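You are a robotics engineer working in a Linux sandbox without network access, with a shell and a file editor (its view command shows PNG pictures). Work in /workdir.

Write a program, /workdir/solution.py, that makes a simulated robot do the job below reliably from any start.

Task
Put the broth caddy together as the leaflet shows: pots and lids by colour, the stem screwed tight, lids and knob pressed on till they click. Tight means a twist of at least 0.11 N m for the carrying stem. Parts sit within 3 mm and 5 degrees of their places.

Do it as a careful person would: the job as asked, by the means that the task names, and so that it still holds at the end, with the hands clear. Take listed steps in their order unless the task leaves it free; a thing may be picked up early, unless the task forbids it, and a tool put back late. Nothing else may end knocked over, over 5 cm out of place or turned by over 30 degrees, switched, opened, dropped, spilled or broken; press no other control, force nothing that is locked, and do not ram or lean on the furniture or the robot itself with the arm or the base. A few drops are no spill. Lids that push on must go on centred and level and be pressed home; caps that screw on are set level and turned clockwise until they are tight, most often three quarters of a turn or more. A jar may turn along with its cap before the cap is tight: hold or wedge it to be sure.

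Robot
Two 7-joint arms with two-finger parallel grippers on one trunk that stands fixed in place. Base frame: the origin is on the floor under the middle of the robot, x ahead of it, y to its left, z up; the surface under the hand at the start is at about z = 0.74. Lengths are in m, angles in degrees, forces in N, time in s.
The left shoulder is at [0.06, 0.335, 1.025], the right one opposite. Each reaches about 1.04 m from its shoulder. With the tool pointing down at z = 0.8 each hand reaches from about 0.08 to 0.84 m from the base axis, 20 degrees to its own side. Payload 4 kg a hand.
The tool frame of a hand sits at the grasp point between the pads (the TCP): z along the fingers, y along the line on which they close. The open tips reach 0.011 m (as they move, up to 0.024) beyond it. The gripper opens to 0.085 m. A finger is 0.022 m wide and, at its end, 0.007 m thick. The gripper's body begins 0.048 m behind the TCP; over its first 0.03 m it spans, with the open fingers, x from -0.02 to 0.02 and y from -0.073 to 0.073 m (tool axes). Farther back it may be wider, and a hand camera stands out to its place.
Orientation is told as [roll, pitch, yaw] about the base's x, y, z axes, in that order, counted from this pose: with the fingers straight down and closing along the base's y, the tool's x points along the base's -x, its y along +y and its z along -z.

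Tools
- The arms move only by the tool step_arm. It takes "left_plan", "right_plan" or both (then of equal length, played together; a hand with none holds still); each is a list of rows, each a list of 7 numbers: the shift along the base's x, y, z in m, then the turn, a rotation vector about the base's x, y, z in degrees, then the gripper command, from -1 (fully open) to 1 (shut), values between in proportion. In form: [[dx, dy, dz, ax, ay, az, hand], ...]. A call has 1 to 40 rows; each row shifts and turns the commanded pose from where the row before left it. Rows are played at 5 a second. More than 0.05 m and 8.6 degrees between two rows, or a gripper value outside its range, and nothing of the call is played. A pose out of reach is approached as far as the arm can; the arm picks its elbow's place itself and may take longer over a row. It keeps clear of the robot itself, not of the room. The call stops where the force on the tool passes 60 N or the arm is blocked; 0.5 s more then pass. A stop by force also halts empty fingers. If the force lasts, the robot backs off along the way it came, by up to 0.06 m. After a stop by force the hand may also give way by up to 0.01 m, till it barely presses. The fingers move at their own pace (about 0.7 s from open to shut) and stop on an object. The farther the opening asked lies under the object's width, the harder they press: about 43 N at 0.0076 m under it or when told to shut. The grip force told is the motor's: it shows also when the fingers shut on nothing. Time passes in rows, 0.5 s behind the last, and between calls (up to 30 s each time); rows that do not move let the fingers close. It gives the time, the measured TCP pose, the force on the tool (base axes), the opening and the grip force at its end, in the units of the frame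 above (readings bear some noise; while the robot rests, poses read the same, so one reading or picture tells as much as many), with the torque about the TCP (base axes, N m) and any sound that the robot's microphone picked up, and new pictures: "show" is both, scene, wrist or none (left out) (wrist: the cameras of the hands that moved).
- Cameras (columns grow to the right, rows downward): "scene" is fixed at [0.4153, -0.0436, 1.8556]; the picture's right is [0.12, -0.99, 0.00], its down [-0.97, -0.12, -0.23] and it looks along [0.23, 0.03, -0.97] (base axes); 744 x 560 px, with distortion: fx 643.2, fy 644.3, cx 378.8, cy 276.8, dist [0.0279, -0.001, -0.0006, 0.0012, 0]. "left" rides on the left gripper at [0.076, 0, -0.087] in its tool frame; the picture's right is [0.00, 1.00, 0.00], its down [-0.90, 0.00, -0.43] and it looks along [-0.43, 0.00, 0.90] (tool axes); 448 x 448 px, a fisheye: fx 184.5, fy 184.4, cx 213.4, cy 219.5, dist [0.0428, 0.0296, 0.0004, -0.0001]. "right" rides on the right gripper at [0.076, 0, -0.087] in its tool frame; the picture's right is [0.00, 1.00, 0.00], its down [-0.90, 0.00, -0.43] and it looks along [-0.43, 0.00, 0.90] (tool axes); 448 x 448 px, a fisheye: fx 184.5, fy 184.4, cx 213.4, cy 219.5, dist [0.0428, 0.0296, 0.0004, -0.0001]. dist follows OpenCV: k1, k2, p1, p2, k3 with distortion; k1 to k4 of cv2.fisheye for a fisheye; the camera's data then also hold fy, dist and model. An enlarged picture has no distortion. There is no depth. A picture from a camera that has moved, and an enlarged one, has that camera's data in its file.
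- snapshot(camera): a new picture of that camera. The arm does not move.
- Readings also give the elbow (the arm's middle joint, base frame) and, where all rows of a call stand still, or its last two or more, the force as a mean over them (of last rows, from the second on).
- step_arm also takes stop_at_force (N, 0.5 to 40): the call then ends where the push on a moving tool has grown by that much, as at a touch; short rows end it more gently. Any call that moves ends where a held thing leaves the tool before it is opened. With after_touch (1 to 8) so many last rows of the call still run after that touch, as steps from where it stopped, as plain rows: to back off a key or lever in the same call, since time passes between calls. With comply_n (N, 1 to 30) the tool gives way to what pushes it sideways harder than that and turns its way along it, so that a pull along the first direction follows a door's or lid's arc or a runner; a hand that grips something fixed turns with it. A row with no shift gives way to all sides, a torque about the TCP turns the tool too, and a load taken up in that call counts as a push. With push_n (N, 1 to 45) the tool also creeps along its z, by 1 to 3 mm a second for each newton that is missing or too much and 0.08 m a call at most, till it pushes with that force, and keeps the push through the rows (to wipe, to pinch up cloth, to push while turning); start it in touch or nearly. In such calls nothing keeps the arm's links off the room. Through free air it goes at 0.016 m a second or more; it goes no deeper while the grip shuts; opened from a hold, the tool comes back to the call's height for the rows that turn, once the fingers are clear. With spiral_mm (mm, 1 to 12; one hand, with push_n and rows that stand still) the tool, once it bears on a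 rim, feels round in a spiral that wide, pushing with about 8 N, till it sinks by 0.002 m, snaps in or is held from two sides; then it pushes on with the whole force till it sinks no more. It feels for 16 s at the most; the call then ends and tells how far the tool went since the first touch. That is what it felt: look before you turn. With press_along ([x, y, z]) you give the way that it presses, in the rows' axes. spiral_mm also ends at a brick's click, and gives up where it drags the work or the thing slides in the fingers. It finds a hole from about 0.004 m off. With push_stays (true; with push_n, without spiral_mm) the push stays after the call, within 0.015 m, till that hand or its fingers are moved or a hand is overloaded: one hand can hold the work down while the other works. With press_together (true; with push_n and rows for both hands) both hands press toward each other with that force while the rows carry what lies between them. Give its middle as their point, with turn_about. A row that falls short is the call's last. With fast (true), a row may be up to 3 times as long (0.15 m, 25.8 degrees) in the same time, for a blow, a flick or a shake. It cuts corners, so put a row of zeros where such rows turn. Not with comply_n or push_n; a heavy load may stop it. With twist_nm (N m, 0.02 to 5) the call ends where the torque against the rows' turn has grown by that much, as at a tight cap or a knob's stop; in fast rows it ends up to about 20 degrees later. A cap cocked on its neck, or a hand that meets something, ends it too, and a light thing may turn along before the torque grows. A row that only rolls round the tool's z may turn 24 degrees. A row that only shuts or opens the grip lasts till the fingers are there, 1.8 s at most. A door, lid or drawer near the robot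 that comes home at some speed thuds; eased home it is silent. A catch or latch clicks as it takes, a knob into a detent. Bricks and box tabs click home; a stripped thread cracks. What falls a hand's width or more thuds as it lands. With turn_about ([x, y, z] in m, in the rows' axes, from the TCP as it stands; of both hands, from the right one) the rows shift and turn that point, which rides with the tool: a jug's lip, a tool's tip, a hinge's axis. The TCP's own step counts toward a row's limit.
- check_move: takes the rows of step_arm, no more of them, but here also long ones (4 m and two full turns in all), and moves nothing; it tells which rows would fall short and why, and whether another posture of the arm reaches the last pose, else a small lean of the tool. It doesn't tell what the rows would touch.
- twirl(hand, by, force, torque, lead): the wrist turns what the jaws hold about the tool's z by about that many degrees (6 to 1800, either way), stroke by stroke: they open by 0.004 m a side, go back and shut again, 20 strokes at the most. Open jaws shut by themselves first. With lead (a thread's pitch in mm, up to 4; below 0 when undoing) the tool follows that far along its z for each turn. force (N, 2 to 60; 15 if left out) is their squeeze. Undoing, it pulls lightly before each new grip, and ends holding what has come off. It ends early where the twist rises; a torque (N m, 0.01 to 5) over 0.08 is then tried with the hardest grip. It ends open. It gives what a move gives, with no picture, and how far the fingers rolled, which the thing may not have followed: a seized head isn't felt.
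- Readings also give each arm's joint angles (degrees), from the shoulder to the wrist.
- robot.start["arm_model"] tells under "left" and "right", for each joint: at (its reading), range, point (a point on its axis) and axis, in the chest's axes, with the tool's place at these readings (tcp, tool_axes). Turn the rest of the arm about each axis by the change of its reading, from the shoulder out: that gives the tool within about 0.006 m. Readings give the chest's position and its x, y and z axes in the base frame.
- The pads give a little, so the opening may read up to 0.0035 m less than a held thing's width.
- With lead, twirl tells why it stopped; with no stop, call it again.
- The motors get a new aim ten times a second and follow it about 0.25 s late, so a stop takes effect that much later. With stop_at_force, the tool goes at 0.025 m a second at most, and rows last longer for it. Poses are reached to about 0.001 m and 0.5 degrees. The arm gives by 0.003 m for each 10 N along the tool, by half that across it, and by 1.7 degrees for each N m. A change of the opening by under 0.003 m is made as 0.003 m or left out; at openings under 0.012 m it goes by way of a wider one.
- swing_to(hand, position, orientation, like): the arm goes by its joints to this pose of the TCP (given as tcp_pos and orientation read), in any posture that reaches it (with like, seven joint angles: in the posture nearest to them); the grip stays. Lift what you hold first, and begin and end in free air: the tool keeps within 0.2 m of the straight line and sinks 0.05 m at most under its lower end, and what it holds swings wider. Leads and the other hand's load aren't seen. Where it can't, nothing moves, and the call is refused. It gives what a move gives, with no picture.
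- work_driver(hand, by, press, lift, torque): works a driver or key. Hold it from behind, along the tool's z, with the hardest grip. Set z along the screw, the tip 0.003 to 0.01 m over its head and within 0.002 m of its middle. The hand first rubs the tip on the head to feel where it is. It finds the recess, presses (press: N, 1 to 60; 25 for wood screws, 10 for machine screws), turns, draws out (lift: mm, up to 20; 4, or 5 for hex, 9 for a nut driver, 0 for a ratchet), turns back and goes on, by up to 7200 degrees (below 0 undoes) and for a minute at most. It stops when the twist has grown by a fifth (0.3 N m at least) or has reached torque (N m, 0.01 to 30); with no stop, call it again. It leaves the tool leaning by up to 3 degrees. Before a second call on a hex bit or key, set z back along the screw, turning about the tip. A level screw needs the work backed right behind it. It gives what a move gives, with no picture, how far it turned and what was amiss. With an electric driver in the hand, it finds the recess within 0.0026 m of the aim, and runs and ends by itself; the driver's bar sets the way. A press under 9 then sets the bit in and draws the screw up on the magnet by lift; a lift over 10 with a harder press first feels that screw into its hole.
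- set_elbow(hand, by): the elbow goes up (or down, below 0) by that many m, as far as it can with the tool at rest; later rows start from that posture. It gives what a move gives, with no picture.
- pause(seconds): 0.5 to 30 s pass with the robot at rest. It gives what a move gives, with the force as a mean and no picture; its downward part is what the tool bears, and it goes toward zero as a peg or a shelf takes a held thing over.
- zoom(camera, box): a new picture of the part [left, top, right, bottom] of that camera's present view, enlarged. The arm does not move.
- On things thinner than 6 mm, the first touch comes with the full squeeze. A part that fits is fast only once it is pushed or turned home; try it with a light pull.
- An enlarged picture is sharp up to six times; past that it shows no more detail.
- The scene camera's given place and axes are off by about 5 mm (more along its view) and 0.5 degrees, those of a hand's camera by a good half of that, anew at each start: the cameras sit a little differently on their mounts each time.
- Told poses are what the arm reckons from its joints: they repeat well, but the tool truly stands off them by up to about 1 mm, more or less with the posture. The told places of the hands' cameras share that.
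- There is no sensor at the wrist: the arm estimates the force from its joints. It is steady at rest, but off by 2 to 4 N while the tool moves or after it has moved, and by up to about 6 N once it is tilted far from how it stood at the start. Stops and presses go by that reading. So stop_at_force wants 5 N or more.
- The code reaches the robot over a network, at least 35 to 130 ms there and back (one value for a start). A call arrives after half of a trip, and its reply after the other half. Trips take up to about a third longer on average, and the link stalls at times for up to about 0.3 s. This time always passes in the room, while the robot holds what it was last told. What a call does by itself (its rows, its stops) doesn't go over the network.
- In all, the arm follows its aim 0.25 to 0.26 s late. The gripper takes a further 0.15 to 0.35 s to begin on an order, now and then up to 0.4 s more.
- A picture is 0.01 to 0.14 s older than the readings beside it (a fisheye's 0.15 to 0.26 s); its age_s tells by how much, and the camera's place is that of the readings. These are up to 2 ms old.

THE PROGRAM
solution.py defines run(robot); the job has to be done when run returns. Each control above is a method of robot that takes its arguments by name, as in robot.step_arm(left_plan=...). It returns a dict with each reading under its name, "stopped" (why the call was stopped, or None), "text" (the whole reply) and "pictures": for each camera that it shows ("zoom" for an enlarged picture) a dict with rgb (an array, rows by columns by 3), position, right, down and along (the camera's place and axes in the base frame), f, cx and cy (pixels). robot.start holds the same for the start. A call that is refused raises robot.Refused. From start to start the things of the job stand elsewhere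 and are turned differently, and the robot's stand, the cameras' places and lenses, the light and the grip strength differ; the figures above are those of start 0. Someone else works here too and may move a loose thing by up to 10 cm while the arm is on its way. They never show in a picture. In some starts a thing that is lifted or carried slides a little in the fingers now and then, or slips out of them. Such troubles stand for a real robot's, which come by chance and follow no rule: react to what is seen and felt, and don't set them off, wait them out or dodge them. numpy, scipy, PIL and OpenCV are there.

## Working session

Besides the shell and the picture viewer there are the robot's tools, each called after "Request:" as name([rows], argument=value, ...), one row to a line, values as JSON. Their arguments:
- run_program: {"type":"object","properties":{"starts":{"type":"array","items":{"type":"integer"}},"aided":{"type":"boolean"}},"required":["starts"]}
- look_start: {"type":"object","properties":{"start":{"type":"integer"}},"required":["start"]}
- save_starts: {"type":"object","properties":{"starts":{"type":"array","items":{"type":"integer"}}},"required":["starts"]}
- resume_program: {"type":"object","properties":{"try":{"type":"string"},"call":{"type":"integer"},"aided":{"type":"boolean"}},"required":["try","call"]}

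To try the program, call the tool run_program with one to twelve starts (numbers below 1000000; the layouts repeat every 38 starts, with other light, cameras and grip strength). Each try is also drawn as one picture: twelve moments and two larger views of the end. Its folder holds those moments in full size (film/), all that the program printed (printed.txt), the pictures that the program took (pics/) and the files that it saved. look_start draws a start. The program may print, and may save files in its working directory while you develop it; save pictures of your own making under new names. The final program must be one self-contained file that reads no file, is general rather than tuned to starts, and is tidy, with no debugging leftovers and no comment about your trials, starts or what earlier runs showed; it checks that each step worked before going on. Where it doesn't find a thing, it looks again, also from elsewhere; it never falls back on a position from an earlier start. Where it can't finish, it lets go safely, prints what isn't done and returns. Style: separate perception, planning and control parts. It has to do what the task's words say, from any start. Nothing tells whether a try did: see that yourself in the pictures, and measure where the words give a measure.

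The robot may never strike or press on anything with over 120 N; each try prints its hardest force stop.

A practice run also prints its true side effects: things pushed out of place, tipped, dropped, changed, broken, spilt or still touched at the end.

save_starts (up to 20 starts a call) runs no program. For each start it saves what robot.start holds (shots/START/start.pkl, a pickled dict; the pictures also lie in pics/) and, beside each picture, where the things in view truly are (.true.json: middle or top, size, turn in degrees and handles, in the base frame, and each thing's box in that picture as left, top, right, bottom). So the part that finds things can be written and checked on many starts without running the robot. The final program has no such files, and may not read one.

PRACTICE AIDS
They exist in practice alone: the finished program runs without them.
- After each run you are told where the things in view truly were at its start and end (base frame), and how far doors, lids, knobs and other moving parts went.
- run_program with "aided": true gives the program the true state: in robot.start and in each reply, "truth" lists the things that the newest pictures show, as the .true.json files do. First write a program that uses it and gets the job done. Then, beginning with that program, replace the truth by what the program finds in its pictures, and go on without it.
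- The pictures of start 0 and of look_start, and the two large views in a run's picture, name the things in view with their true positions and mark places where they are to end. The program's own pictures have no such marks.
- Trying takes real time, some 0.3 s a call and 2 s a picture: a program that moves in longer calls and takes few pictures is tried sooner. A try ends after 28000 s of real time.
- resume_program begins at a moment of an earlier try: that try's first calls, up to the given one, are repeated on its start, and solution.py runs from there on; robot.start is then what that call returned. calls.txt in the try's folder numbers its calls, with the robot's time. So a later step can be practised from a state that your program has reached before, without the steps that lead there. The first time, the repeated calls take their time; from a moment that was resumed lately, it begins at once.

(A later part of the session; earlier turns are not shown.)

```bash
    return norm(tool.backed(WRIST_TO_TCP).p - SHOULDERS[hand])


def within_reach(hand, tool):
    """The pose, drawn level toward the shoulder as far as that is needed to reach it."""
    arm = tool.backed(WRIST_TO_TCP).p - SHOULDERS[hand]
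    excess = norm(arm[:2]) - np.sqrt(UTMOST_STRETCH ** 2 - arm[2] ** 2)
    return tool.shifted(-max(excess, 0) * unit(arm * [1, 1, 0]))


def looking_at(hand, spot, height, yaw):
    """A pose above a spot, leaning back as far as it has to for the arm to get there."""
    toward = azimuth(SHOULDERS[hand] - [*spot[:2], 0])
    poses = [Pose.of_tool([*spot[:2], height], yaw, leaning(tilt, toward)) for tilt in range(0, 25, 2)]
    return next((pose for pose in poses if stretch_of(hand, pose) < WORKING_STRETCH), within_reach(hand, poses[-1]))


def parking(hand):
    return Pose.of_tool([0.46, 0.44 * SIDES[hand], 0.97], 90 * SIDES[hand])


@dataclass
class Grasp:
    """A part between the fingers; `held` is its pose in the tool frame."""

    part: Part
    held: Pose
    width: float
    cost: float

    @property
    def slant(self):
        return angle(self.held.axis, -UP)

    @property
    def opening(self):
        return self.width + FINGER_ROOM


def grasps_of(part, most_slant):
    """Grasps across the part's axis, the straight and deep ones first."""
    grasps = []
    for rank, (width, height, deepest) in enumerate(part.kind.grips):
        for slant in np.arange(-90, 91, 7.5):
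            axis = np.array([np.sin(np.radians(slant)), 0, -np.cos(np.radians(slant))])
            for depth in sorted({deepest, 0.7 * deepest, 0.005, 0.003}) if abs(slant) <= most_slant else ():
                crossing = UP * (tip_reach(width) - depth)
                held = Pose.of_part(crossing + axis * (part.shape.height / 2 - height), axis)
                if hand_gap(width + 0.004, held.to_world(part.shape.skin)) > 0.0012:
                    cost = (slant / 25) ** 2 + 3 * (1 - depth / deepest) ** 2 + rank
                    grasps.append(Grasp(part, held, width, cost))
    return sorted(grasps, key=lambda grasp: grasp.cost)


@dataclass
class Stance:
    """A tool pose at which the hand works, and how much speaks against it."""

    tool: Pose
    cost: float


@dataclass
class Room:
    """What a hand has to keep clear of."""

    cloud: np.ndarray
    floor: float
    back_wall: float

    def best_stance(self, hand, places, turns, openings, costs=0.0, bound=np.inf):
        """The best of these tool poses for a hand whose opening lies between the two given."""
        stretch, bend, roll = posture(hand, places, turns)
        corners = np.concatenate([hand_corners(opening) for opening in openings])
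        low = places[:, 2] + np.min(turns[:, 2] @ corners.T, axis=1)
        outward = np.array([1, 0, -0.5])  # the leaflet behind the parts leans back
        overhang = ((places - TABLE_Z * UP) @ outward - self.back_wall
                    + np.max(outward @ turns @ corners.T, axis=1))
        wrists = places - WRIST_TO_TCP * turns[:, :, 2]
        possible = ((stretch < WORKING_STRETCH) & (stretch > 0.36) & (bend > 25) & (bend < 112)
                    & (np.abs(roll) < 155) & (low > self.floor + 0.002) & (overhang < 0.025)
                    & (wrists[:, 1] * SIDES[hand] > -0.2) & (wrists[:, 0] > 0.25))
        lean = np.degrees(np.arccos(-turns[:, 2, 2].clip(-1, 1)))
        costs = (costs + (lean / 40) ** 2 + (roll / 150) ** 4 + ramp(stretch, 0.69, 0.72) ** 2
                 + ramp(stretch, 0.5, 0.36) + 2 * ramp(bend, 45, 25) + ramp(bend, 95, 112)
                 + 6 * ramp(overhang, -0.005, 0.025) ** 2 + ramp(low, self.floor + 0.004, self.floor + 0.002))
        best = None
        for i in sorted(np.flatnonzero(possible), key=lambda i: costs[i]):
            if costs[i] >= bound:
                break
            tool = Pose(places[i], turns[i])
            gap = hand_gap(max(openings), tool.to_local(self.cloud))
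            cost = costs[i] + 8 * ramp(gap, 0.014, 0.002) ** 2
            if gap > 0.002 and cost < bound:
                best, bound = Stance(tool, cost), cost
        return best

    def best_hold(self, hand, grasp, pose, now=None, bound=np.inf):
        """The best tool pose that has the part at this pose, turned anyhow about its own axis.

        `now` is the tool's present pose, if it is better not to turn far from that.
        """
        tool = grasp.held.inverse()
        spins = pose.R @ SPINS
        turns = spins @ tool.R
        costs = 0.0 if now is None else (3 - np.sum(turns * now.R, axis=(1, 2))) ** 0.5 / 2
        return self.best_stance(hand, pose.p + spins @ tool.p, turns, (grasp.width, grasp.opening), costs, bound)


SPINS = np.array([turn_z(spin) for spin in range(0, 360, 10)])


@dataclass
class Transfer:
    """How one hand takes a part from where it lies to `goal`; to its seat if that is None."""

    hand: str
    grasp: Grasp
    pick: Pose
    place: Pose
    goal: Pose
    cost: float


class Planner:
    def __init__(self, scene):
        self.scene = scene

    def room(self, part, floor):
        cloud, wall = self.scene.cloud(but=part), self.scene.back_wall
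        if part.pose is not None:
            wall = max(wall, part.pose.to_world(part.shape.skin)[:, 0].max())
        return Room(cloud, floor, max(wall, self.scene.caddy.p[0] + CADDY_RADIUS))

    def screwing_hand(self):
        above = Pose.of_tool(self.scene.caddy.p, 0)
        return min(SIDES, key=lambda hand: stretch_of(hand, above))

    def caddy_pull(self):
        """How far the caddy has to come toward the robot for the wrist to stand above its stud."""
        upright = self.scene.seat(self.scene.stem) @ grasps_of(self.scene.stem, 0)[0].held.inverse()
        pulls = np.arange(0, 0.15, 0.002)
        return next((pull for pull in pulls if stretch_of(
            self.screwing_hand(), upright.shifted([-pull, 0, 0])) < WORKING_STRETCH - 0.001), pulls[-1])

    def transfer(self, part, tools):
        """Straight to the part's seat if that can be done, else to a better start on the free strip.

        `tools` are the present poses of the hands.
        """
        kind, tilt = part.kind, part.pose.tilt
        if tilt <= kind.direct_tilt:
            hands = [self.screwing_hand()] if part.shape is STEM else list(SIDES)
            grasps = [grasp for grasp in grasps_of(part, kind.grip_slant) if grasp.width == kind.grips[0][0]]
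            best = self.cheapest(part, grasps, {hand: [self.scene.seat(part)] for hand in hands}, CADDY_TOP_Z, tools)
            if best:
                best.goal = None
                return best
        grasps = grasps_of(part, 90)
        for new_tilt in (new_tilt for new_tilt in kind.drop_tilts if new_tilt < tilt + 20):
            goals = {hand: self.free_places(part, hand, new_tilt) for hand in SIDES}
            best = self.cheapest(part, [grasp for grasp in grasps if abs(tilt - new_tilt) < 110],
                                 goals, TABLE_Z, tools)
            if best:
                return best
        raise Setback("no hand can get at it")

    def cheapest(self, part, grasps, goals, floor, tools):
        here, there = self.room(part, part.floor), self.room(part, floor)
        best, bound = None, np.inf
        for grasp, hand in itertools.product(grasps, goals):
            spent = grasp.cost + 2 * ramp(part.pose.p[1] * SIDES[hand], 0.05, -0.1)
            pick = here.best_hold(hand, grasp, part.pose, tools[hand], bound - spent) if spent < bound else None
            for goal in goals[hand] if pick else ():
                place = there.best_hold(hand, grasp, goal, None, bound - spent - pick.cost)
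                if place:
                    bound = spent + pick.cost + place.cost
                    best = Transfer(hand, grasp, pick.tool, place.tool, goal, bound)
        return best

    def free_places(self, part, hand, tilt):
        """Poses on the free strip at this tilt, clear of everything else."""
        side, cloud = SIDES[hand], self.scene.cloud(but=part)
        axis = leaning(tilt, 70 * side)
        height = TABLE_Z + part.shape.depth_below_middle(axis)
        poses = [Pose.of_part([FREE_STRIP_X, y * side, height], axis) for y in (-0.08, 0.0, 0.08, 0.16, 0.24)]
        return [pose for pose in poses if np.linalg.norm((cloud - pose.p)[:, :2], axis=1).min() > 0.07][:3]

    def placing(self, hand, grasp, goal, floor, now):
        """The tool pose that has the held part at the goal."""
        stance = self.room(grasp.part, floor).best_hold(hand, grasp, goal, now)
        if stance is None:
            raise Setback("it can't be put in as it sits in the fingers")
        return stance.tool

    def putting_down(self, hand, grasp):
        """A (tool pose, part pose) to get rid of what the hand holds, as nearly upright as can be."""
        room = self.room(grasp.part, TABLE_Z)
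        for tilt in (*grasp.part.kind.drop_tilts, 30, 60, 120):
            for goal in self.free_places(grasp.part, hand, tilt):
                stance = room.best_hold(hand, grasp, goal)
                if stance:
                    return stance.tool, goal
        raise Setback("there is no room to put it down")

    def brace(self, hand, screwing):
        """Where shut fingers can hold the caddy down, clear of the other hand as that turns."""
        boxes = hand_boxes(0.04)
        swept = revolved([(norm(np.abs(box[:, :2]).max(axis=0)) - 0.005, z) for box in boxes
                          for z in np.arange(box[0, 2], box[1, 2] + 0.005, 0.012)])
        cloud = np.concatenate([self.scene.cloud(but=self.scene.stem, caddy=False), screwing.to_world(swept)])
        tips, tools = hand_corners(0.0), []
        for gap, lean, swing, yaw in itertools.product(range(5), (28, 36, 44), (-30, 0, 30), range(0, 360, 30)):
            outward = azimuth(self.scene.caddy.R[:, 0]) + 72 * gap + 36
            tool = Pose.of_tool(np.zeros(3), yaw, leaning(lean, outward + swing))
            corners = tool.to_world(tips[tips[:, 2] > 0.02])
            contact = corners[corners[:, 2] < corners[:, 2].min() + 0.0005].mean(axis=0)
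            tools.append(tool.shifted(self.scene.caddy.p + 0.09 * heading(outward) - contact))
        places, turns = np.array([tool.p for tool in tools]), np.array([tool.R for tool in tools])
        off_side = 4 * ramp(-turns[:, 1, 2] * SIDES[hand], 0.4, -0.2)
        stance = Room(cloud, CADDY_TOP_Z - 0.007, self.scene.caddy.p[0] + CADDY_RADIUS).best_stance(
            hand, places, turns, (0.0,), off_side)
        if stance is None:
            raise Setback("the other hand can't get at the caddy to hold it")
        return stance.tool

    def pushing(self, hand, point, floor, now, part=None):
        """A tool pose that has the shut finger tips on a point, as nearly from above as can be."""
        toward = azimuth(SHOULDERS[hand] - point)
        turns = np.array([Pose.of_tool(point, yaw, leaning(lean, toward)).R
                          for lean in range(0, 29, 4) for yaw in range(0, 360, 15)])
        tips = hand_corners(0.0)
        places = point + UP * np.max(-turns[:, 2] @ tips.T, axis=1)[:, None]
        places[:, :2] -= tip_reach(0.0) * turns[:, :2, 2]
        costs = (3 - np.sum(turns * now.R, axis=(1, 2))).clip(min=0) ** 0.5 / 2
        room = Room(self.scene.cloud(but=part, caddy=False), floor, self.scene.caddy.p[0] + CADDY_RADIUS)
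        stance = room.best_stance(hand, places, turns, (0.0,), costs)
        if stance is None:
            raise Setback("the finger tips can't get there")
        return stance.tool

    def route(self, hand, start, goal, load=None):
        """Legs of poses from start to goal: up, across above everything, and down."""
        distance, turning = start.apart(goal)
        if norm((goal.p - start.p)[:2]) < 0.025 and turning < 15:
            return [sweep(hand, start, goal)]
        underside = hand_corners(0.03)
        if load:
            underside = np.concatenate([underside, load.held.to_world(load.part.shape.skin)])
        top = np.max(self.scene.cloud()[:, 2], initial=BOARD_Z + POT.height) + 0.025
        across = [within_reach(hand, pose.raised(max(0.0, top - pose.to_world(underside)[:, 2].min())))
                  for pose in sweep(hand, start, goal)]
        return [sweep(hand, start, across[0]), across, sweep(hand, across[-1], goal)]


def sweep(hand, start, goal):
    """Closely spaced poses from start to goal, turning the way round that the wrist can."""
    (lean, yaw), (end_lean, end_yaw) = start.lean_and_yaw(), goal.lean_and_yaw()

    def between(yawing):
        turning = np.hypot(np.degrees(norm(end_lean - lean)), yawing)
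        count = int(max(norm(goal.p - start.p) / 0.01, turning / 2)) + 2
        return [Pose(start.p + t * (goal.p - start.p),
                     turn(lean + t * (end_lean - lean)) @ turn_z(yaw + t * yawing) @ TOOL_DOWN)
                for t in np.linspace(0, 1, count)]

    def most_roll(poses):
        roll = posture(hand, np.array([pose.p for pose in poses]), np.array([pose.R for pose in poses]))[2]
        return np.abs(np.unwrap(roll, period=360)).max()

    short = wrap(end_yaw - yaw)
    if abs(short) < 15:
        return between(short)
    return min(between(short), between(short - 360 * np.sign(short)), key=most_roll)


E
cat > src/60_control.py <<'E'
# ======================================================================================
# Control
# ======================================================================================

ROW_SHIFT, ROW_TURN, ROWS_IN_A_CALL = 0.045, 8.4, 40
SHUT = 0.0


def thinned(poses):
    """Leaves out as many of the closely spaced poses as the limits of a row allow."""
    kept = [poses[0]]
    for pose, following in zip(poses[1:], poses[2:]):
        distance, turning = kept[-1].apart(following)
        if distance > ROW_SHIFT or turning > ROW_TURN:
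            kept.append(pose)
    return kept + [poses[-1]]


class Arms:
    """Moves the two arms and keeps their latest readings."""

    def __init__(self, robot):
        self.robot = robot
        self.readings = dict(robot.start)
        self.openings = {hand: OPEN for hand in SIDES}
        self.loads = {hand: None for hand in SIDES}
        self.clicks = 0

    def tool(self, hand):
        turned = Rotation.from_euler("xyz", self.readings[f"{hand}_orientation"], degrees=True)
        return Pose(self.readings[f"{hand}_tcp_pos"], turned.as_matrix() @ TOOL_DOWN)

    def width(self, hand):
        return self.readings[f"{hand}_width"]

    def call(self, control, **arguments):
        try:
            reply = getattr(self.robot, control)(**arguments)
        except self.robot.Refused as refusal:
            raise Setback(f"the robot refused: {refusal}") from refusal
        self.readings.update(reply)
        self.clicks += any("click" in line for line in reply["text"].splitlines() if line.startswith("sound"))
        return reply

    def play(self, hand, poses, **guards):
        """Takes the tool through the poses, a row for each; gives why it stopped early, if it did."""
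        fingers = 1 - 2 * self.openings[hand] / OPEN
        rows = [[float(value) for value in (*(b.p - a.p), *np.degrees(turn_of(b.R @ a.R.T)), fingers)]
                for a, b in zip(poses, poses[1:])]
        stopped = None
        for first in range(0, len(rows), ROWS_IN_A_CALL):
            reply = self.call("step_arm", **{f"{hand}_plan": rows[first:first + ROWS_IN_A_CALL]}, **guards)
            stopped = reply["stopped"]
            load = self.loads[hand]
            if load and self.width(hand) < load.width / 2:
                self.loads[hand] = None
                raise Setback("it slipped out of the fingers")
            if stopped:
                break
        return stopped

    def follow(self, hand, legs):
        """Moves through free air, with a moment's rest after each leg so that no corner is cut."""
        legs = [thinned(leg) + leg[-1:] for leg in legs if len(leg) > 2 or leg is legs[-1]]
        stopped = self.play(hand, [self.tool(hand)] + [pose for leg in legs for pose in leg[1:]])
        if stopped:
            raise Setback(f"the arm was stopped on its way: {stopped}")

    def move(self, hand, goal, tolerance=0.003):
        """Goes straight to the goal through free air, and corrects what is left over."""
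        for _ in range(3):
            distance, turning = self.tool(hand).apart(goal)
            if distance < tolerance and turning < 500 * tolerance:
                return
            self.follow(hand, [sweep(hand, self.tool(hand), goal)])
        distance, turning = self.tool(hand).apart(goal)
        if distance > 0.006 or turning > 4:
            raise Setback("the arm can't get there")

    def feel(self, hand, goal, force):
        """Goes slowly straight to the goal; true if it met this force on the way."""
        poses = sweep(hand, self.tool(hand), goal)
        return bool(self.play(hand, poses + poses[-1:], stop_at_force=force))

    def press(self, hand, force, rows=4, **options):
        """Pushes straight down with this force, which stays on until the next move or press."""
        return self.play(hand, [self.tool(hand)] * (rows + 1), push_n=force, press_along=[0, 0, -1], **options)

    def ease(self, hand):
        self.press(hand, 1)

    def fingers(self, hand, opening):
        self.openings[hand] = opening
        self.play(hand, [self.tool(hand)] * 2)

    def twirl(self, hand, degrees, **options):
        reply = self.call("twirl", hand=hand, by=degrees, **options)
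        self.openings[hand] = self.width(hand)
        return reply


E
cat > src/70_job.py <<'E'
# ======================================================================================
# The job
# ======================================================================================

TRIES_PER_PART = 8
TOUCH, BUMP = 7, 12  # newtons: an intended touch, and something in the way
CLICK_FORCES = (15, 25, 35)
THREAD_PITCH_MM = 1.25
TIGHT_NM = 0.2
LOOKOUTS = ((0.62, 0.30), (0.64, 0.48), (0.62, 0.10), (0.44, 0.12), (0.44, 0.38))


def other(hand):
    return "left" if hand == "right" else "right"


class Job:
    def __init__(self, robot):
        self.scene = Scene()
        self.arms = Arms(robot)
        self.eyes = Eyes(robot, self.arms, self.scene)
        self.planner = Planner(self.scene)

    # ---- getting about

    def travel(self, hand, goal):
        arms = self.arms
        goal = within_reach(hand, goal)
        if arms.tool(hand).apart(goal) > (0.003, 0):
            arms.follow(hand, self.planner.route(hand, arms.tool(hand), goal, arms.loads[hand]))
        arms.move(hand, goal)

    def park(self, hand):
        if norm(self.arms.tool(hand).p - parking(hand).p) > 0.02:
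            self.travel(hand, parking(hand))

    def look_from(self, hand, spot, height=0.96, yaw=90):
        self.park(other(hand))
        self.travel(hand, looking_at(hand, spot, height, yaw * SIDES[hand]))

    # ---- finding things

    def find_caddy(self, hand):
        side = SIDES[hand]
        for x, y in ((0.60, 0.0), (0.68, 0.04), (0.52, 0.04), (0.60, 0.14), (0.60, -0.10)):
            self.look_from(hand, (x, y * side))
            if self.eyes.find_caddy(hand):
                return
        raise Setback("the caddy is not to be seen")

    def calibrate(self, hand):
        """Finds how the hand's camera sits on its mount, from three sides of the caddy."""
        for _ in range(3):
            self.find_caddy(hand)
            sightings = []
            for yaw in (30, 120, 210):
                self.look_from(hand, self.scene.caddy.p, 0.90, yaw)
                sightings.append(self.eyes.sight_caddy(hand))
            if all(sightings):
                mount, caddy, misfit = solve_mount(sightings)
                if misfit < 6:
                    self.eyes.mounts[hand], self.scene.caddy = mount, caddy
                    return
        raise Setback("the caddy doesn't look the same from all sides")

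    def find_parts(self, hand, parts, spots):
        for spot in spots:
            missing = [part for part in parts if part.pose is None]
            if missing:
                self.look_from(hand, spot)
                self.eyes.find_parts(hand, missing)

    def survey(self):
        scene = self.scene
        for hand, parts in (("left", scene.steps[0] + scene.steps[1]), ("right", scene.steps[2] + scene.steps[3])):
            self.calibrate(hand)
            self.find_parts(hand, parts, [(x, y * SIDES[hand]) for x, y in LOOKOUTS[:3]])
        scene.back_wall = scene.cloud()[:, 0].max()

    def find_again(self, part):
        """Looks for a part where it was last, then all over the table."""
        last = part.last_place if part.last_place is not None else self.scene.caddy.p
        spots = [last[:2]] + sorted(((x, y * side) for x, y in LOOKOUTS for side in SIDES.values()),
                                    key=lambda spot: norm(spot - last[:2]))
        for spot in spots:
            self.find_parts("left" if spot[1] > -0.03 else "right", [part], [spot])
        if part.pose is None:
            raise Setback("it is not to be seen")

    # ---- picking up and putting down

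    def approach(self, part):
        """Plans a transfer and brings the hand over the part, until plan and last look agree."""
        arms = self.arms
        looked = None
        for _ in range(5):
            transfer = self.planner.transfer(part, {hand: arms.tool(hand) for hand in SIDES})
            hand, hover = transfer.hand, transfer.pick.backed(STANDOFF)
            distance, turning = arms.tool(hand).apart(hover)
            self.park(other(hand))
            arms.openings[hand] = transfer.grasp.opening
            if looked == hand and distance < 0.04 and turning < 35:
                return transfer
            self.travel(hand, hover)
            if not self.eyes.track_part(hand, part, part.pose.p):
                raise Setback("it is no longer where it was")
            looked = hand
        raise Setback("it doesn't keep its place")

    def pick_up(self, transfer):
        arms, hand, grasp = self.arms, transfer.hand, transfer.grasp
        self.travel(hand, transfer.pick.backed(STANDOFF - 0.015))
        if arms.feel(hand, transfer.pick, BUMP):
            arms.move(hand, within_reach(hand, transfer.pick.backed(STANDOFF)))
            raise Setback("the fingers met something on their way down")
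        arms.move(hand, transfer.pick, 0.0012)
        arms.fingers(hand, SHUT)
        if abs(arms.width(hand) - grasp.width) > 0.003:
            self.let_go(hand, grasp)
            raise Setback("the fingers did not close on it as planned")
        arms.loads[hand], grasp.part.pose = grasp, None
        arms.move(hand, within_reach(hand, transfer.pick.raised(0.04)), 0.01)

    def let_go(self, hand, grasp):
        arms = self.arms
        arms.loads[hand] = None
        arms.fingers(hand, min(OPEN, max(grasp.width, arms.width(hand)) + 0.012))
        arms.move(hand, within_reach(hand, arms.tool(hand).backed(STANDOFF)), 0.01)

    def put_down(self, hand):
        """Sets what the hand holds on the free strip of the table."""
        arms, grasp = self.arms, self.arms.loads[hand]
        self.travel(hand, self.planner.putting_down(hand, grasp)[0].raised(0.04))
        self.eyes.measure_load(hand)
        tool, goal = self.planner.putting_down(hand, grasp)
        self.travel(hand, tool.raised(0.025))
        arms.feel(hand, tool.raised(-0.01), TOUCH)
        grasp.part.pose, grasp.part.last_place = goal, goal.p
        self.let_go(hand, grasp)
        self.eyes.track_part(hand, grasp.part, goal.p)

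    # ---- putting in

    def carry_to_seat(self, transfer):
        """Brings the held part above its seat; gives the tool pose that has it home."""
        arms, eyes, scene = self.arms, self.eyes, self.scene
        hand, grasp, part = transfer.hand, transfer.grasp, transfer.grasp.part

        def placing(seat, now):
            return self.planner.placing(hand, grasp, seat, CADDY_TOP_Z, now)

        home = transfer.place
        for _ in range(3):
            before = scene.seat(part)
            self.travel(hand, home.raised(max(0.125 - part.kind.seat_height, 0.045)))
            if not eyes.track_caddy(hand):
                self.find_caddy(hand)
            home = placing(scene.seat(part), home)
            if norm(scene.seat(part).p - before.p) < 0.01:
                break
        for _ in range(3):
            self.travel(hand, home.raised(part.kind.way_in + 0.04))
            seat = eyes.measure_seat(hand, part)
            eyes.measure_load(hand)
            home = placing(seat, arms.tool(hand))
            if arms.tool(hand).apart(home)[1] < 12:
                return home
        raise Setback("it keeps shifting in the fingers")

    def lower_in(self, hand, home, way_in, enough):
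        """Lowers the part into its place by feel, until it is no more than `enough` above home."""
        arms = self.arms
        arms.move(hand, home.raised(way_in + 0.012))
        arms.move(hand, home.raised(way_in + 0.005), 0.0004)
        arms.feel(hand, arms.tool(hand).raised(-way_in - 0.009), TOUCH)
        if arms.tool(hand).p[2] > home.p[2] + enough:
            arms.press(hand, 10, spiral_mm=3)
            arms.ease(hand)
        if arms.tool(hand).p[2] > home.p[2] + enough:
            arms.move(hand, home.raised(way_in + 0.02))
            raise Setback("it did not go in")

    def press_until_click(self, hand, heard):
        arms = self.arms
        for force in CLICK_FORCES:
            if arms.clicks == heard:
                arms.press(hand, force)
        arms.ease(hand)
        return arms.clicks > heard

    def screw_tight(self, hand, home):
        """Turns the stem home while the other hand keeps the caddy from turning along."""
        arms, holder = self.arms, other(hand)
        brace = self.planner.brace(holder, home)
        arms.openings[holder] = SHUT
        self.travel(holder, brace.backed(0.2))
        try:
            arms.move(holder, brace.raised(0.015))
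            if not arms.feel(holder, brace.raised(-0.008), TOUCH):
                raise Setback("the other hand did not meet the caddy")
            arms.press(holder, 20, push_stays=True)
            arms.loads[hand], self.scene.stem.on_caddy = None, True
            for _ in range(6):
                reply = arms.twirl(hand, 720, force=20, torque=TIGHT_NM, lead=THREAD_PITCH_MM)
                now = arms.tool(hand)
                arms.move(hand, Pose.of_tool([*home.p[:2], now.p[2]], now.lean_and_yaw()[1]), 0.0008)
                if "torque" in (reply["stopped"] or ""):
                    return
            raise Setback("it does not get tight")
        finally:
            arms.move(holder, brace.raised(0.02), 0.01)
            arms.move(holder, within_reach(holder, brace.backed(0.2)), 0.01)
            self.park(holder)

    def put_in(self, transfer):
        arms, hand, grasp = self.arms, transfer.hand, transfer.grasp
        part, heard = grasp.part, arms.clicks
        home = self.carry_to_seat(transfer)
        self.lower_in(hand, home, part.kind.way_in, {"stem": 0.008, "pot": 0.004, "lid": 0.0035, "knob": 0.007}[part.kind.name])
        if part.shape is STEM:
            self.screw_tight(hand, home)
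        elif part.shape is not POT and not self.press_until_click(hand, heard):
            arms.move(hand, home.raised(part.kind.way_in + 0.02))
            raise Setback("it did not click")
        self.let_go(hand, grasp)
        part.on_caddy = part.done = self.eyes.is_home(hand, part)
        if not part.done:
            part.last_place = self.scene.seat(part).p
            raise Setback("it does not show in its place")

    def pull_caddy(self, distance):
        """Draws the caddy toward the robot with the finger tips in its nearest hole."""
        arms, hand, caddy = self.arms, self.planner.screwing_hand(), self.scene.caddy
        self.park(other(hand))
        hole = min(caddy.to_world(RINGS), key=lambda middle: middle[0])
        inside = self.planner.pushing(hand, hole - 0.012 * UP, TABLE_Z, arms.tool(hand))
        arms.openings[hand] = SHUT
        self.travel(hand, inside.raised(0.04))
        if not arms.feel(hand, inside, BUMP):
            arms.feel(hand, inside.shifted([-distance - 0.02, 0, 0]), BUMP)
        arms.move(hand, arms.tool(hand).shifted([0.004, 0, 0.05]), 0.01)
        self.find_caddy(hand)

    # ---- the whole

    def advance(self, part):
        """One go at a part: to its place, or to where it can be taken better."""
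        if part.shape is STEM and self.planner.caddy_pull() > 0:
            self.pull_caddy(self.planner.caddy_pull())
            return
        if part.pose is None:
            self.find_again(part)
        transfer = self.approach(part)
        self.pick_up(transfer)
        if transfer.goal is None:
            self.put_in(transfer)
        else:
            self.put_down(transfer.hand)

    def empty_hands(self):
        for hand in SIDES:
            if self.arms.loads[hand]:
                self.put_down(hand)

    def do_step(self, parts):
        """Works through the parts in turn; one that gives trouble waits for the others."""
        waiting = [(part, TRIES_PER_PART) for part in parts]
        while waiting:
            part, tries = waiting.pop(0)
            try:
                self.empty_hands()
                self.advance(part)
            except Setback as setback:
                print(f"{part.name}: {setback}")
            if not part.done and tries > 1:
                waiting.insert(0 if tries % 2 == 0 else len(waiting), (part, tries - 1))
        return all(part.done for part in parts)

    def run(self):
        try:
            self.survey()
            all(self.do_step(parts) for parts in self.scene.steps)
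        except Setback as setback:
            print(f"Cannot go on: {setback}")
        for clear_up in (self.empty_hands, lambda: self.park("left"), lambda: self.park("right")):
            try:
                clear_up()
            except Setback as setback:
                print(f"While clearing the hands: {setback}")
        left_over = [part.name for part in self.scene.parts if not part.done]
        print(f"Not done: {', '.join(left_over)}" if left_over else "The caddy is put together.")


def run(robot):
    Job(robot).run()
E
cat > t_plan.py <<'E'
from lib import *
import json
def layout(s):
    th={}
    for f in glob.glob(f'/workdir/shots/{s}/pics/*.true.json'):
        for t in json.load(open(f))['things']: th[t['name']]=t
    return th
def tname(p): return {'pot':f'{p.colour} broth pot','lid':f'{p.colour} pot lid','stem':'carrying stem','knob':'carrying knob'}[p.kind.name]
def scene_of(s,flip=0):
    th=layout(s); sc=Scene(); c=th['broth caddy']
    sc.caddy=Pose([*c['centre'][:2],CADDY_TOP_Z],turn_z(c['yaw']+90)); sc.ring_of={k:i for i,k in enumerate(['green','blue','white','red','yellow'])}
    for p in sc.parts:
        t=th.get(tname(p))
        if t is None: continue
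        b=th.get('pot board' if t['centre'][1]>0 else 'lid board'); az=0
        if b:
            d=(np.array(t['centre'])-b['centre'])[:2]/[.135,.16]; az=(0 if d[0]>0 else 180) if abs(d[0])>abs(d[1]) else (90 if d[1]>0 else -90)
        if p.shape is STEM: az=t['yaw']-90+180*flip
        p.pose=Pose.of_part(t['centre'],leaning(t['tilt'],az))
    sc.back_wall=sc.cloud()[:,0].max()
    return sc
if __name__=='__main__':
  for s in [int(a) for a in sys.argv[2:]]:
    sc=scene_of(s,int(sys.argv[1])); pl=Planner(sc); out=[]; t0=time.time(); tools={h:parking(h) for h in SIDES}
    pull=pl.caddy_pull(); sc.caddy=sc.caddy.shifted([-pull,0,0])
    if pull: out.append(f'pull {pull:.3f}')
    for p in sc.parts:
        if p.pose is None: out.append(p.name+'?'); p.on_caddy=True; continue
        txt=p.colour[0]+p.kind.name[0]
        for i in range(4):
            try: tr=pl.transfer(p,tools)
            except Setback as e: txt+=' FAIL!!!'; break
            txt+=f" {tr.hand[0].upper()}{tr.grasp.slant:.0f}/{tr.cost:.0f}"+('' if tr.goal is None else f'>{tr.goal.tilt:.0f}')
            if tr.goal is None: break
            p.pose=tr.goal
        if p.shape is STEM:
            try: b=pl.brace(other(tr.hand),tr.place); txt+=f' br{180-b.tilt:.0f}@{azimuth(b.p-sc.caddy.p):.0f}'
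            except Setback: txt+=' NOBRACE!!!'
        p.on_caddy=True; p.pose=None; out.append(txt)
    print(s,'|'.join(out),'%.0fs'%(time.time()-t0),flush=True)
E
python t_plan.py 0 0 1 2 3 16 27
```

```text
Traceback (most recent call last):
  File "/workdir/t_plan.py", line 37, in <module>
    try: b=pl.brace(other(tr.hand),tr.place); txt+=f' br{180-b.tilt:.0f}@{azimuth(b.p-sc.caddy.p):.0f}'
                          ^^
NameError: name 'tr' is not defined. Did you mean: 't0'?
```

```bash
cd /workdir && ls && wc -l src/*.py && cat src/00_head.py src/10_geometry.py src/20_shapes.py
```

```text
cal.py
col.py
data.py
dump.py
exp
geo0.py
geo1.py
geo2.py
geo3.py
geo4.py
geofit.py
lib.py
mounts.pkl
pics
poses.pkl
runs
sheet.py
shots
solution.py
src
start0
t_black.py
t_find.py
t_plan.py
   30 src/00_head.py
  120 src/10_geometry.py
  217 src/20_shapes.py
  224 src/30_vision.py
  226 src/35_finders.py
  185 src/40_scene.py
  304 src/50_planning.py
  101 src/60_control.py
  295 src/70_job.py
 1702 total
"""Puts the broth caddy together: stem, pots, lids and knob, in the leaflet's order.

Perception fits models of the parts to the edges in the hand cameras' pictures.
Planning chooses hands, grasps and routes that are in reach and clear of everything else.
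Control moves the arms, by feel wherever they may touch something.
The job ties these together, checks every step and starts over from what it sees after a setback.

Lengths are in metres and angles in degrees, unless a name or a comment says otherwise.
"""

import itertools
from dataclasses import dataclass

import cv2
import numpy as np
from scipy.optimize import least_squares, linear_sum_assignment
from scipy.spatial.transform import Rotation

COLOURS = ("white", "blue", "green", "yellow", "red")
SIDES = {"left": 1, "right": -1}

TABLE_Z = 0.74
BOARD_Z = TABLE_Z + 0.008
CADDY_TOP_Z = TABLE_Z + 0.026


class Setback(Exception):
    """A step did not work out; the job looks again and has another go."""


# ======================================================================================
# Geometry
# ======================================================================================

UP = np.array([0.0, 0.0, 1.0])
TOOL_DOWN = np.diag([-1.0, 1.0, -1.0])


def unit(v):
    v = np.asarray(v, float)
    return v / np.maximum(np.linalg.norm(v, axis=-1, keepdims=True), 1e-12)


def norm(v):
    return float(np.linalg.norm(v))


def turn(rotvec):
    return cv2.Rodrigues(np.asarray(rotvec, float))[0]


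def turn_of(matrix):
    return Rotation.from_matrix(matrix).as_rotvec()


def turn_z(degrees):
    return turn(UP * np.radians(degrees))


def heading(degrees):
    return np.array([np.cos(np.radians(degrees)), np.sin(np.radians(degrees)), 0.0])


def azimuth(v):
    return float(np.degrees(np.arctan2(v[1], v[0])))


def angle(a, b):
    return float(np.degrees(np.arccos(np.clip(unit(a) @ unit(b), -1, 1))))


def wrap(degrees):
    return (degrees + 180.0) % 360.0 - 180.0


def shortest_turn(a, b):
    """Rotation vector that carries direction a to direction b."""
    axis = np.cross(a, b)
    if norm(axis) < 1e-9:
        axis = np.cross(a, [1.0, 0.0, 0.0] if abs(a[0]) < 0.9 else [0.0, 1.0, 0.0])
    return unit(axis) * np.radians(angle(a, b))


def leaning(tilt, toward):
    """Unit vector that leans from the vertical by `tilt` toward the azimuth `toward`."""
    return np.cos(np.radians(tilt)) * UP + np.sin(np.radians(tilt)) * heading(toward)


def ramp(x, none, full):
    """0 where x is at `none`, 1 where it is at `full`, and linear between."""
    return np.clip((x - none) / (full - none), 0, 1)


class Pose:
    """A rigid placement. For parts, z is the axis of symmetry and p the middle."""

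    def __init__(self, p, R=None):
        self.p = np.array(p, float)
        self.R = np.eye(3) if R is None else np.array(R, float)

    @staticmethod
    def of_part(p, axis):
        tip_over = turn([0.0, np.radians(angle(axis, UP)), 0.0])
        return Pose(p, turn_z(azimuth(axis)) @ tip_over)

    @staticmethod
    def of_tool(p, yaw, back=UP):
        """Tool pose whose wrist lies in the direction `back` from the fingers."""
        return Pose(p, turn(shortest_turn(UP, unit(back))) @ turn_z(yaw) @ TOOL_DOWN)

    @property
    def axis(self):
        return self.R[:, 2]

    @property
    def tilt(self):
        return angle(self.axis, UP)

    def __matmul__(self, other):
        return Pose(self.p + self.R @ other.p, self.R @ other.R)

    def inverse(self):
        return Pose(-self.R.T @ self.p, self.R.T)

    def to_world(self, points):
        return points @ self.R.T + self.p

    def to_local(self, points):
        return (points - self.p) @ self.R

    def shifted(self, by):
        return Pose(self.p + by, self.R)

    def raised(self, by):
        return self.shifted(by * UP)

    def backed(self, by):
        """A tool pose drawn back along its own fingers."""
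        return self.shifted(-by * self.axis)

    def apart(self, other):
        """The distance and the angle between two poses."""
        return norm(other.p - self.p), float(np.degrees(norm(turn_of(other.R @ self.R.T))))

    def lean_and_yaw(self):
        """Splits a tool pose into a lean (rotation vector) and a yaw (degrees)."""
        lean = shortest_turn(UP, -self.axis)
        return lean, azimuth((turn(-lean) @ self.R @ TOOL_DOWN)[:, 0])


# ======================================================================================
# Models of the parts and of the hand
# ======================================================================================

CREASE_WEIGHT = 0.3  # a crease shows less surely than a silhouette does
OPEN = 0.085


class Outline:
    """Points on edges that a camera should see, with the edge's direction and a weight."""

    def __init__(self, points, tangents, weights):
        self.points, self.tangents, self.weights = points, tangents, weights

    def __getitem__(self, keep):
        return Outline(self.points[keep], self.tangents[keep], self.weights[keep])

    def __len__(self):
        return len(self.points)

    @staticmethod
    def join(pieces):
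        return Outline(*(np.concatenate(column) for column in zip(*pieces)))


def ring_directions(radius, spacing):
    count = max(8, int(2 * np.pi * radius / spacing))
    a = np.arange(count) * 2 * np.pi / count
    zero = np.zeros(count)
    return np.c_[np.cos(a), np.sin(a), zero], np.c_[-np.sin(a), np.cos(a), zero]


def revolved(profile):
    """Points on the circles that (radius, height) pairs sweep round the z axis."""
    return np.concatenate([r * ring_directions(r, 0.006)[0] + z * UP for r, z in profile])


class Solid:
    """A solid of revolution, from a profile of (radius, height, rounding) in millimetres."""

    CELL = 0.00025

    def __init__(self, profile):
        table = np.array(profile, float) / 1000
        self.height = table[:, 1].max()
        self.radius = table[:, 0].max()
        self.corners = table[:, :2] - [0, self.height / 2]
        self.rounding = table[:, 2]
        self.reach = float(np.linalg.norm(self.corners, axis=1).max())
        sides = np.diff(self.corners, axis=0)
        self.normals = unit(np.c_[sides[:, 1], -sides[:, 0]])
        before, after = np.roll(self.normals, 1, axis=0), self.normals
        self.hubs = self.corners[:-1] - (self.rounding[:-1, None] * (before + after)
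                                         / np.maximum(1 + np.sum(before * after, axis=1), 0.1)[:, None])
        bevelled = self.hubs[:, None] + self.rounding[:-1, None, None] * np.stack([before, after], axis=1)
        polygon = np.vstack([*bevelled, self.corners[-1]])
        self.starts, self.sides = polygon[1::2], polygon[2::2] - polygon[1::2]
        polygon = polygon + [0, self.height / 2]
        filled = np.zeros((int(self.height / self.CELL) + 1, int(self.radius / self.CELL) + 1), np.uint8)
        cv2.fillPoly(filled, [np.round(polygon / self.CELL).astype(np.int32)], 1)
        kernel = cv2.getStructuringElement(cv2.MORPH_ELLIPSE, (7, 7))
        padded = cv2.copyMakeBorder(filled, 3, 3, 0, 3, cv2.BORDER_CONSTANT, value=0)
        self.core = cv2.erode(padded, kernel)[3:-3, :-3] > 0
        self.skin = revolved(np.concatenate([np.linspace(a, b, int(norm(b - a) / 0.007) + 2)[:-1]
                                             for a, b in zip(self.corners, self.corners[1:])]))

    def edges(self, eye, spacing):
        """Silhouettes (weight 1) and creases (less) as seen from `eye`, in the solid's frame."""
        pieces = []
        for j in range(1, len(self.corners) - 1):
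            before, after, hub = self.normals[j - 1], self.normals[j], self.hubs[j]
            convex = before[0] * after[1] - before[1] * after[0] > 0
            out, along = ring_directions(self.corners[j, 0], spacing)
            sight = np.c_[hub[0] - out @ eye, np.full(len(out), hub[1] - eye[2])]
            s0, s1 = sight @ before, sight @ after
            rim = (s0 * s1 < 0) & convex
            crease = (s0 < 0) & (s1 < 0) & (before @ after < 0.9)
            grazing = np.abs(s1)[:, None] * before + np.abs(s0)[:, None] * after
            spot = hub + self.rounding[j] * unit(np.where(rim[:, None], grazing, before + after))
            weights = np.where(rim, 1.0, np.where(crease, CREASE_WEIGHT, 0.0))
            pieces.append((out * spot[:, :1] + UP * spot[:, 1:], along, weights))
        for start, side, normal in zip(self.starts, self.sides, self.normals):
            if normal[0] < 0.3 or norm(side) < 0.003:
                continue
            cosine = (start - [0, eye[2]]) @ normal / (normal[0] * max(norm(eye[:2]), 1e-9))
            count = max(1, int(norm(side) / spacing))
            spots = start + side * ((np.arange(count) + 0.5) / count)[:, None]
            for sign in (-1, 1):
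                out = heading(azimuth(eye) + sign * np.degrees(np.arccos(np.clip(cosine, -1, 1))))
                along = np.tile(unit(out * side[0] + UP * side[1]), (count, 1))
                pieces.append((out * spots[:, :1] + UP * spots[:, 1:], along,
                               np.full(count, float(abs(cosine) < 1))))
        return Outline.join(pieces)

    def hides(self, eye, points):
        """Which of the points lie behind the solid as seen from `eye` (the solid's frame)."""
        toward = eye - points
        length = np.linalg.norm(toward, axis=1)
        toward = toward / length[:, None]
        middle = -np.sum(points * toward, axis=1)
        half = np.sqrt(np.maximum(self.reach ** 2 - np.sum(points ** 2, axis=1) + middle ** 2, 0))
        near, far = np.maximum(middle - half, 0.001), np.minimum(middle + half, length)
        hidden = np.zeros(len(points), bool)
        test = far > near
        steps = near[test, None] + (far - near)[test, None] * np.linspace(0, 1, 48)
        q = points[test, None] + steps[..., None] * toward[test, None]
        row = np.round((q[..., 2] + self.height / 2) / self.CELL).astype(int)
        column = np.round(np.hypot(q[..., 0], q[..., 1]) / self.CELL).astype(int)
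        inside = (row >= 0) & (row < self.core.shape[0]) & (column < self.core.shape[1])
        hidden[test] = (inside & self.core[row * inside, column * inside]).any(axis=1)
        return hidden

    def outline(self, eye, spacing):
        edges = self.edges(eye, spacing)
        edges = edges[edges.weights > 0]
        return edges[~self.hides(eye, edges.points)]

    def depth_below_middle(self, axis):
        """How far the lowest point lies under the middle when the axis points this way."""
        across = np.hypot(axis[0], axis[1])
        return float(np.max(self.corners[:, 0] * across - self.corners[:, 1] * axis[2]))


class Circles:
    """A flat pattern of circles, each given as (middle, radius, weight)."""

    def __init__(self, circles):
        self.circles = circles

    def outline(self, eye, spacing):
        pieces = []
        for middle, radius, weight in self.circles:
            out, along = ring_directions(radius, spacing)
            pieces.append((middle + radius * out, along, np.full(len(out), weight)))
        return Outline.join(pieces)


# The caddy's frame lies on its top, at the foot of the stud, with x toward a ring.
CADDY_RADIUS, RING_OUTER, RING_INNER = 0.1019, 0.0325, 0.0255
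RINGS = np.array([0.067 * heading(72 * k) for k in range(5)])
CADDY = Circles([(np.zeros(3), CADDY_RADIUS, CREASE_WEIGHT)]
                + [(middle, RING_OUTER, 1.0) for middle in RINGS]
                + [(middle, RING_INNER, CREASE_WEIGHT) for middle in RINGS])
CADDY_SKIN = revolved([(r, 0) for r in np.linspace(0, CADDY_RADIUS, 12)] + [(0.004, 0.012)])

POT = Solid([(0, 0, 0), (24.9, 0, 3), (24.9, 58, 0.6), (22.1, 58, 0), (22.1, 5, 0), (0, 5, 0)])
LID = Solid([(0, 0, 0), (20, 0, 0), (21.8, 3.5, 0), (21.8, 6, 0), (26, 6, 0), (26, 9, 0),
             (9.1, 10.8, 0), (10.5, 22, 0), (9, 23.5, 0), (0, 23.5, 0)])
STEM = Solid([(0, 15, 0), (4.2, 15, 0), (4.2, 0, 0), (12.4, 0, 0.9), (12.4, 80, 0.9),
              (4.9, 80, 0), (4.9, 89, 1.6), (0, 89, 0)])
KNOB = Solid([(0, 10, 0), (5.3, 10, 0), (5.3, 0, 0), (11.4, 0, 0.5), (11.4, 10, 0),
              (18.9, 10, 1.7), (18.9, 24, 4.1), (0, 24, 0)])


POT_MOUTH = Circles([(UP * POT.height / 2, radius, 1.0) for radius in (0.0249, 0.0221)])


@dataclass
class Kind:
    """A sort of part, and what the robot has to know to see it and to handle it."""

    name: str
    shape: Solid
    attitudes: list  # (tilt, number of directions) in which to look for it
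    flat_tilts: tuple  # tilts at which it rests on a flat surface
    drop_tilts: tuple  # tilts at which it may be let go on the table
    grips: list  # (width, height above the foot, farthest that the finger tips go past it)
    seat_height: float  # of its foot over the caddy's top, when it is home
    way_in: float  # from where it first meets its place until it is home
    direct_tilt: float  # up to this tilt it goes straight to its place, else it is stood up first
    grip_slant: float  # the most that the fingers may slant to its axis when they put it in


KINDS = {kind.name: kind for kind in (
    Kind("stem", STEM, [(0, 1), (90, 36)], (0, 90), (0, 90),
         [(0.025, 0.060, 0.022), (0.025, 0.045, 0.011)], 0.0, 0.012, 5, 0),
    Kind("pot", POT, [(0, 1), (16, 8), (90, 18), (180, 1)], (0, 90, 180), (0, 90),
         [(0.050, 0.048, 0.016), (0.050, 0.030, 0.011), (0.050, 0.010, 0.016)], -0.022, 0.022, 30, 35),
    Kind("lid", LID, [(0, 1), (20, 8), (139, 12), (180, 1)], (0, 180), (0, 20, 40, 139),
         [(0.021, 0.022, 0.0095), (0.052, 0.0075, 0.007)], 0.030, 0.006, 30, 30),
    Kind("knob", KNOB, [(0, 1), (20, 6), (51, 12), (90, 12), (180, 1)], (0, 90, 180), (0, 90),
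         [(0.038, 0.016, 0.010)], 0.080, 0.009, 5, 25))}


def tip_reach(opening):
    """How far the finger tips stand beyond the TCP: they swing forward as they close."""
    return float(np.sqrt(0.0575 ** 2 - (opening / 2 - 0.0057) ** 2) - 0.033)


def hand_boxes(opening):
    """The hand as boxes (low corner, high corner) in the tool frame; fingers come first."""
    tip, half = tip_reach(opening), opening / 2
    finger = [((-0.011, half, tip - 0.038), (0.011, half + 0.008, tip)),
              ((-0.009, half, tip - 0.040), (0.009, half + 0.015, tip - 0.015)),
              ((-0.019, half + 0.001, tip - 0.075), (0.019, half + 0.031, tip - 0.040))]
    mirrored = [((a[0], -b[1], a[2]), (b[0], -a[1], b[2])) for a, b in finger]
    span = max(half + 0.031, 0.062)
    body = [((-0.020, -span, -0.085), (0.020, span, -0.048)),
            ((-0.039, -0.045, -0.150), (0.039, 0.045, -0.078)),
            ((0.040, -0.019, -0.125), (0.100, 0.019, -0.070)),
            ((-0.047, -0.047, -0.350), (0.047, 0.047, -0.150)),
            ((0.040, -0.047, -0.200), (0.085, 0.047, -0.145))]
    return np.array(finger + mirrored + body)


def hand_corners(opening):
    return np.array([corner for box in hand_boxes(opening) for corner in itertools.product(*box.T)])


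def hand_gap(opening, points):
    """The least distance between the hand and points in the tool frame; 0 if one is inside."""
    boxes = hand_boxes(opening)
    near = np.all((points > boxes.min(axis=(0, 1)) - 0.02) & (points < boxes.max(axis=(0, 1)) + 0.02), axis=1)
    outside = np.maximum(boxes[:, :1] - points[near], points[near] - boxes[:, 1:]).clip(min=0)
    return float(np.sqrt(np.min(np.sum(outside ** 2, axis=2), initial=0.02 ** 2)))
```

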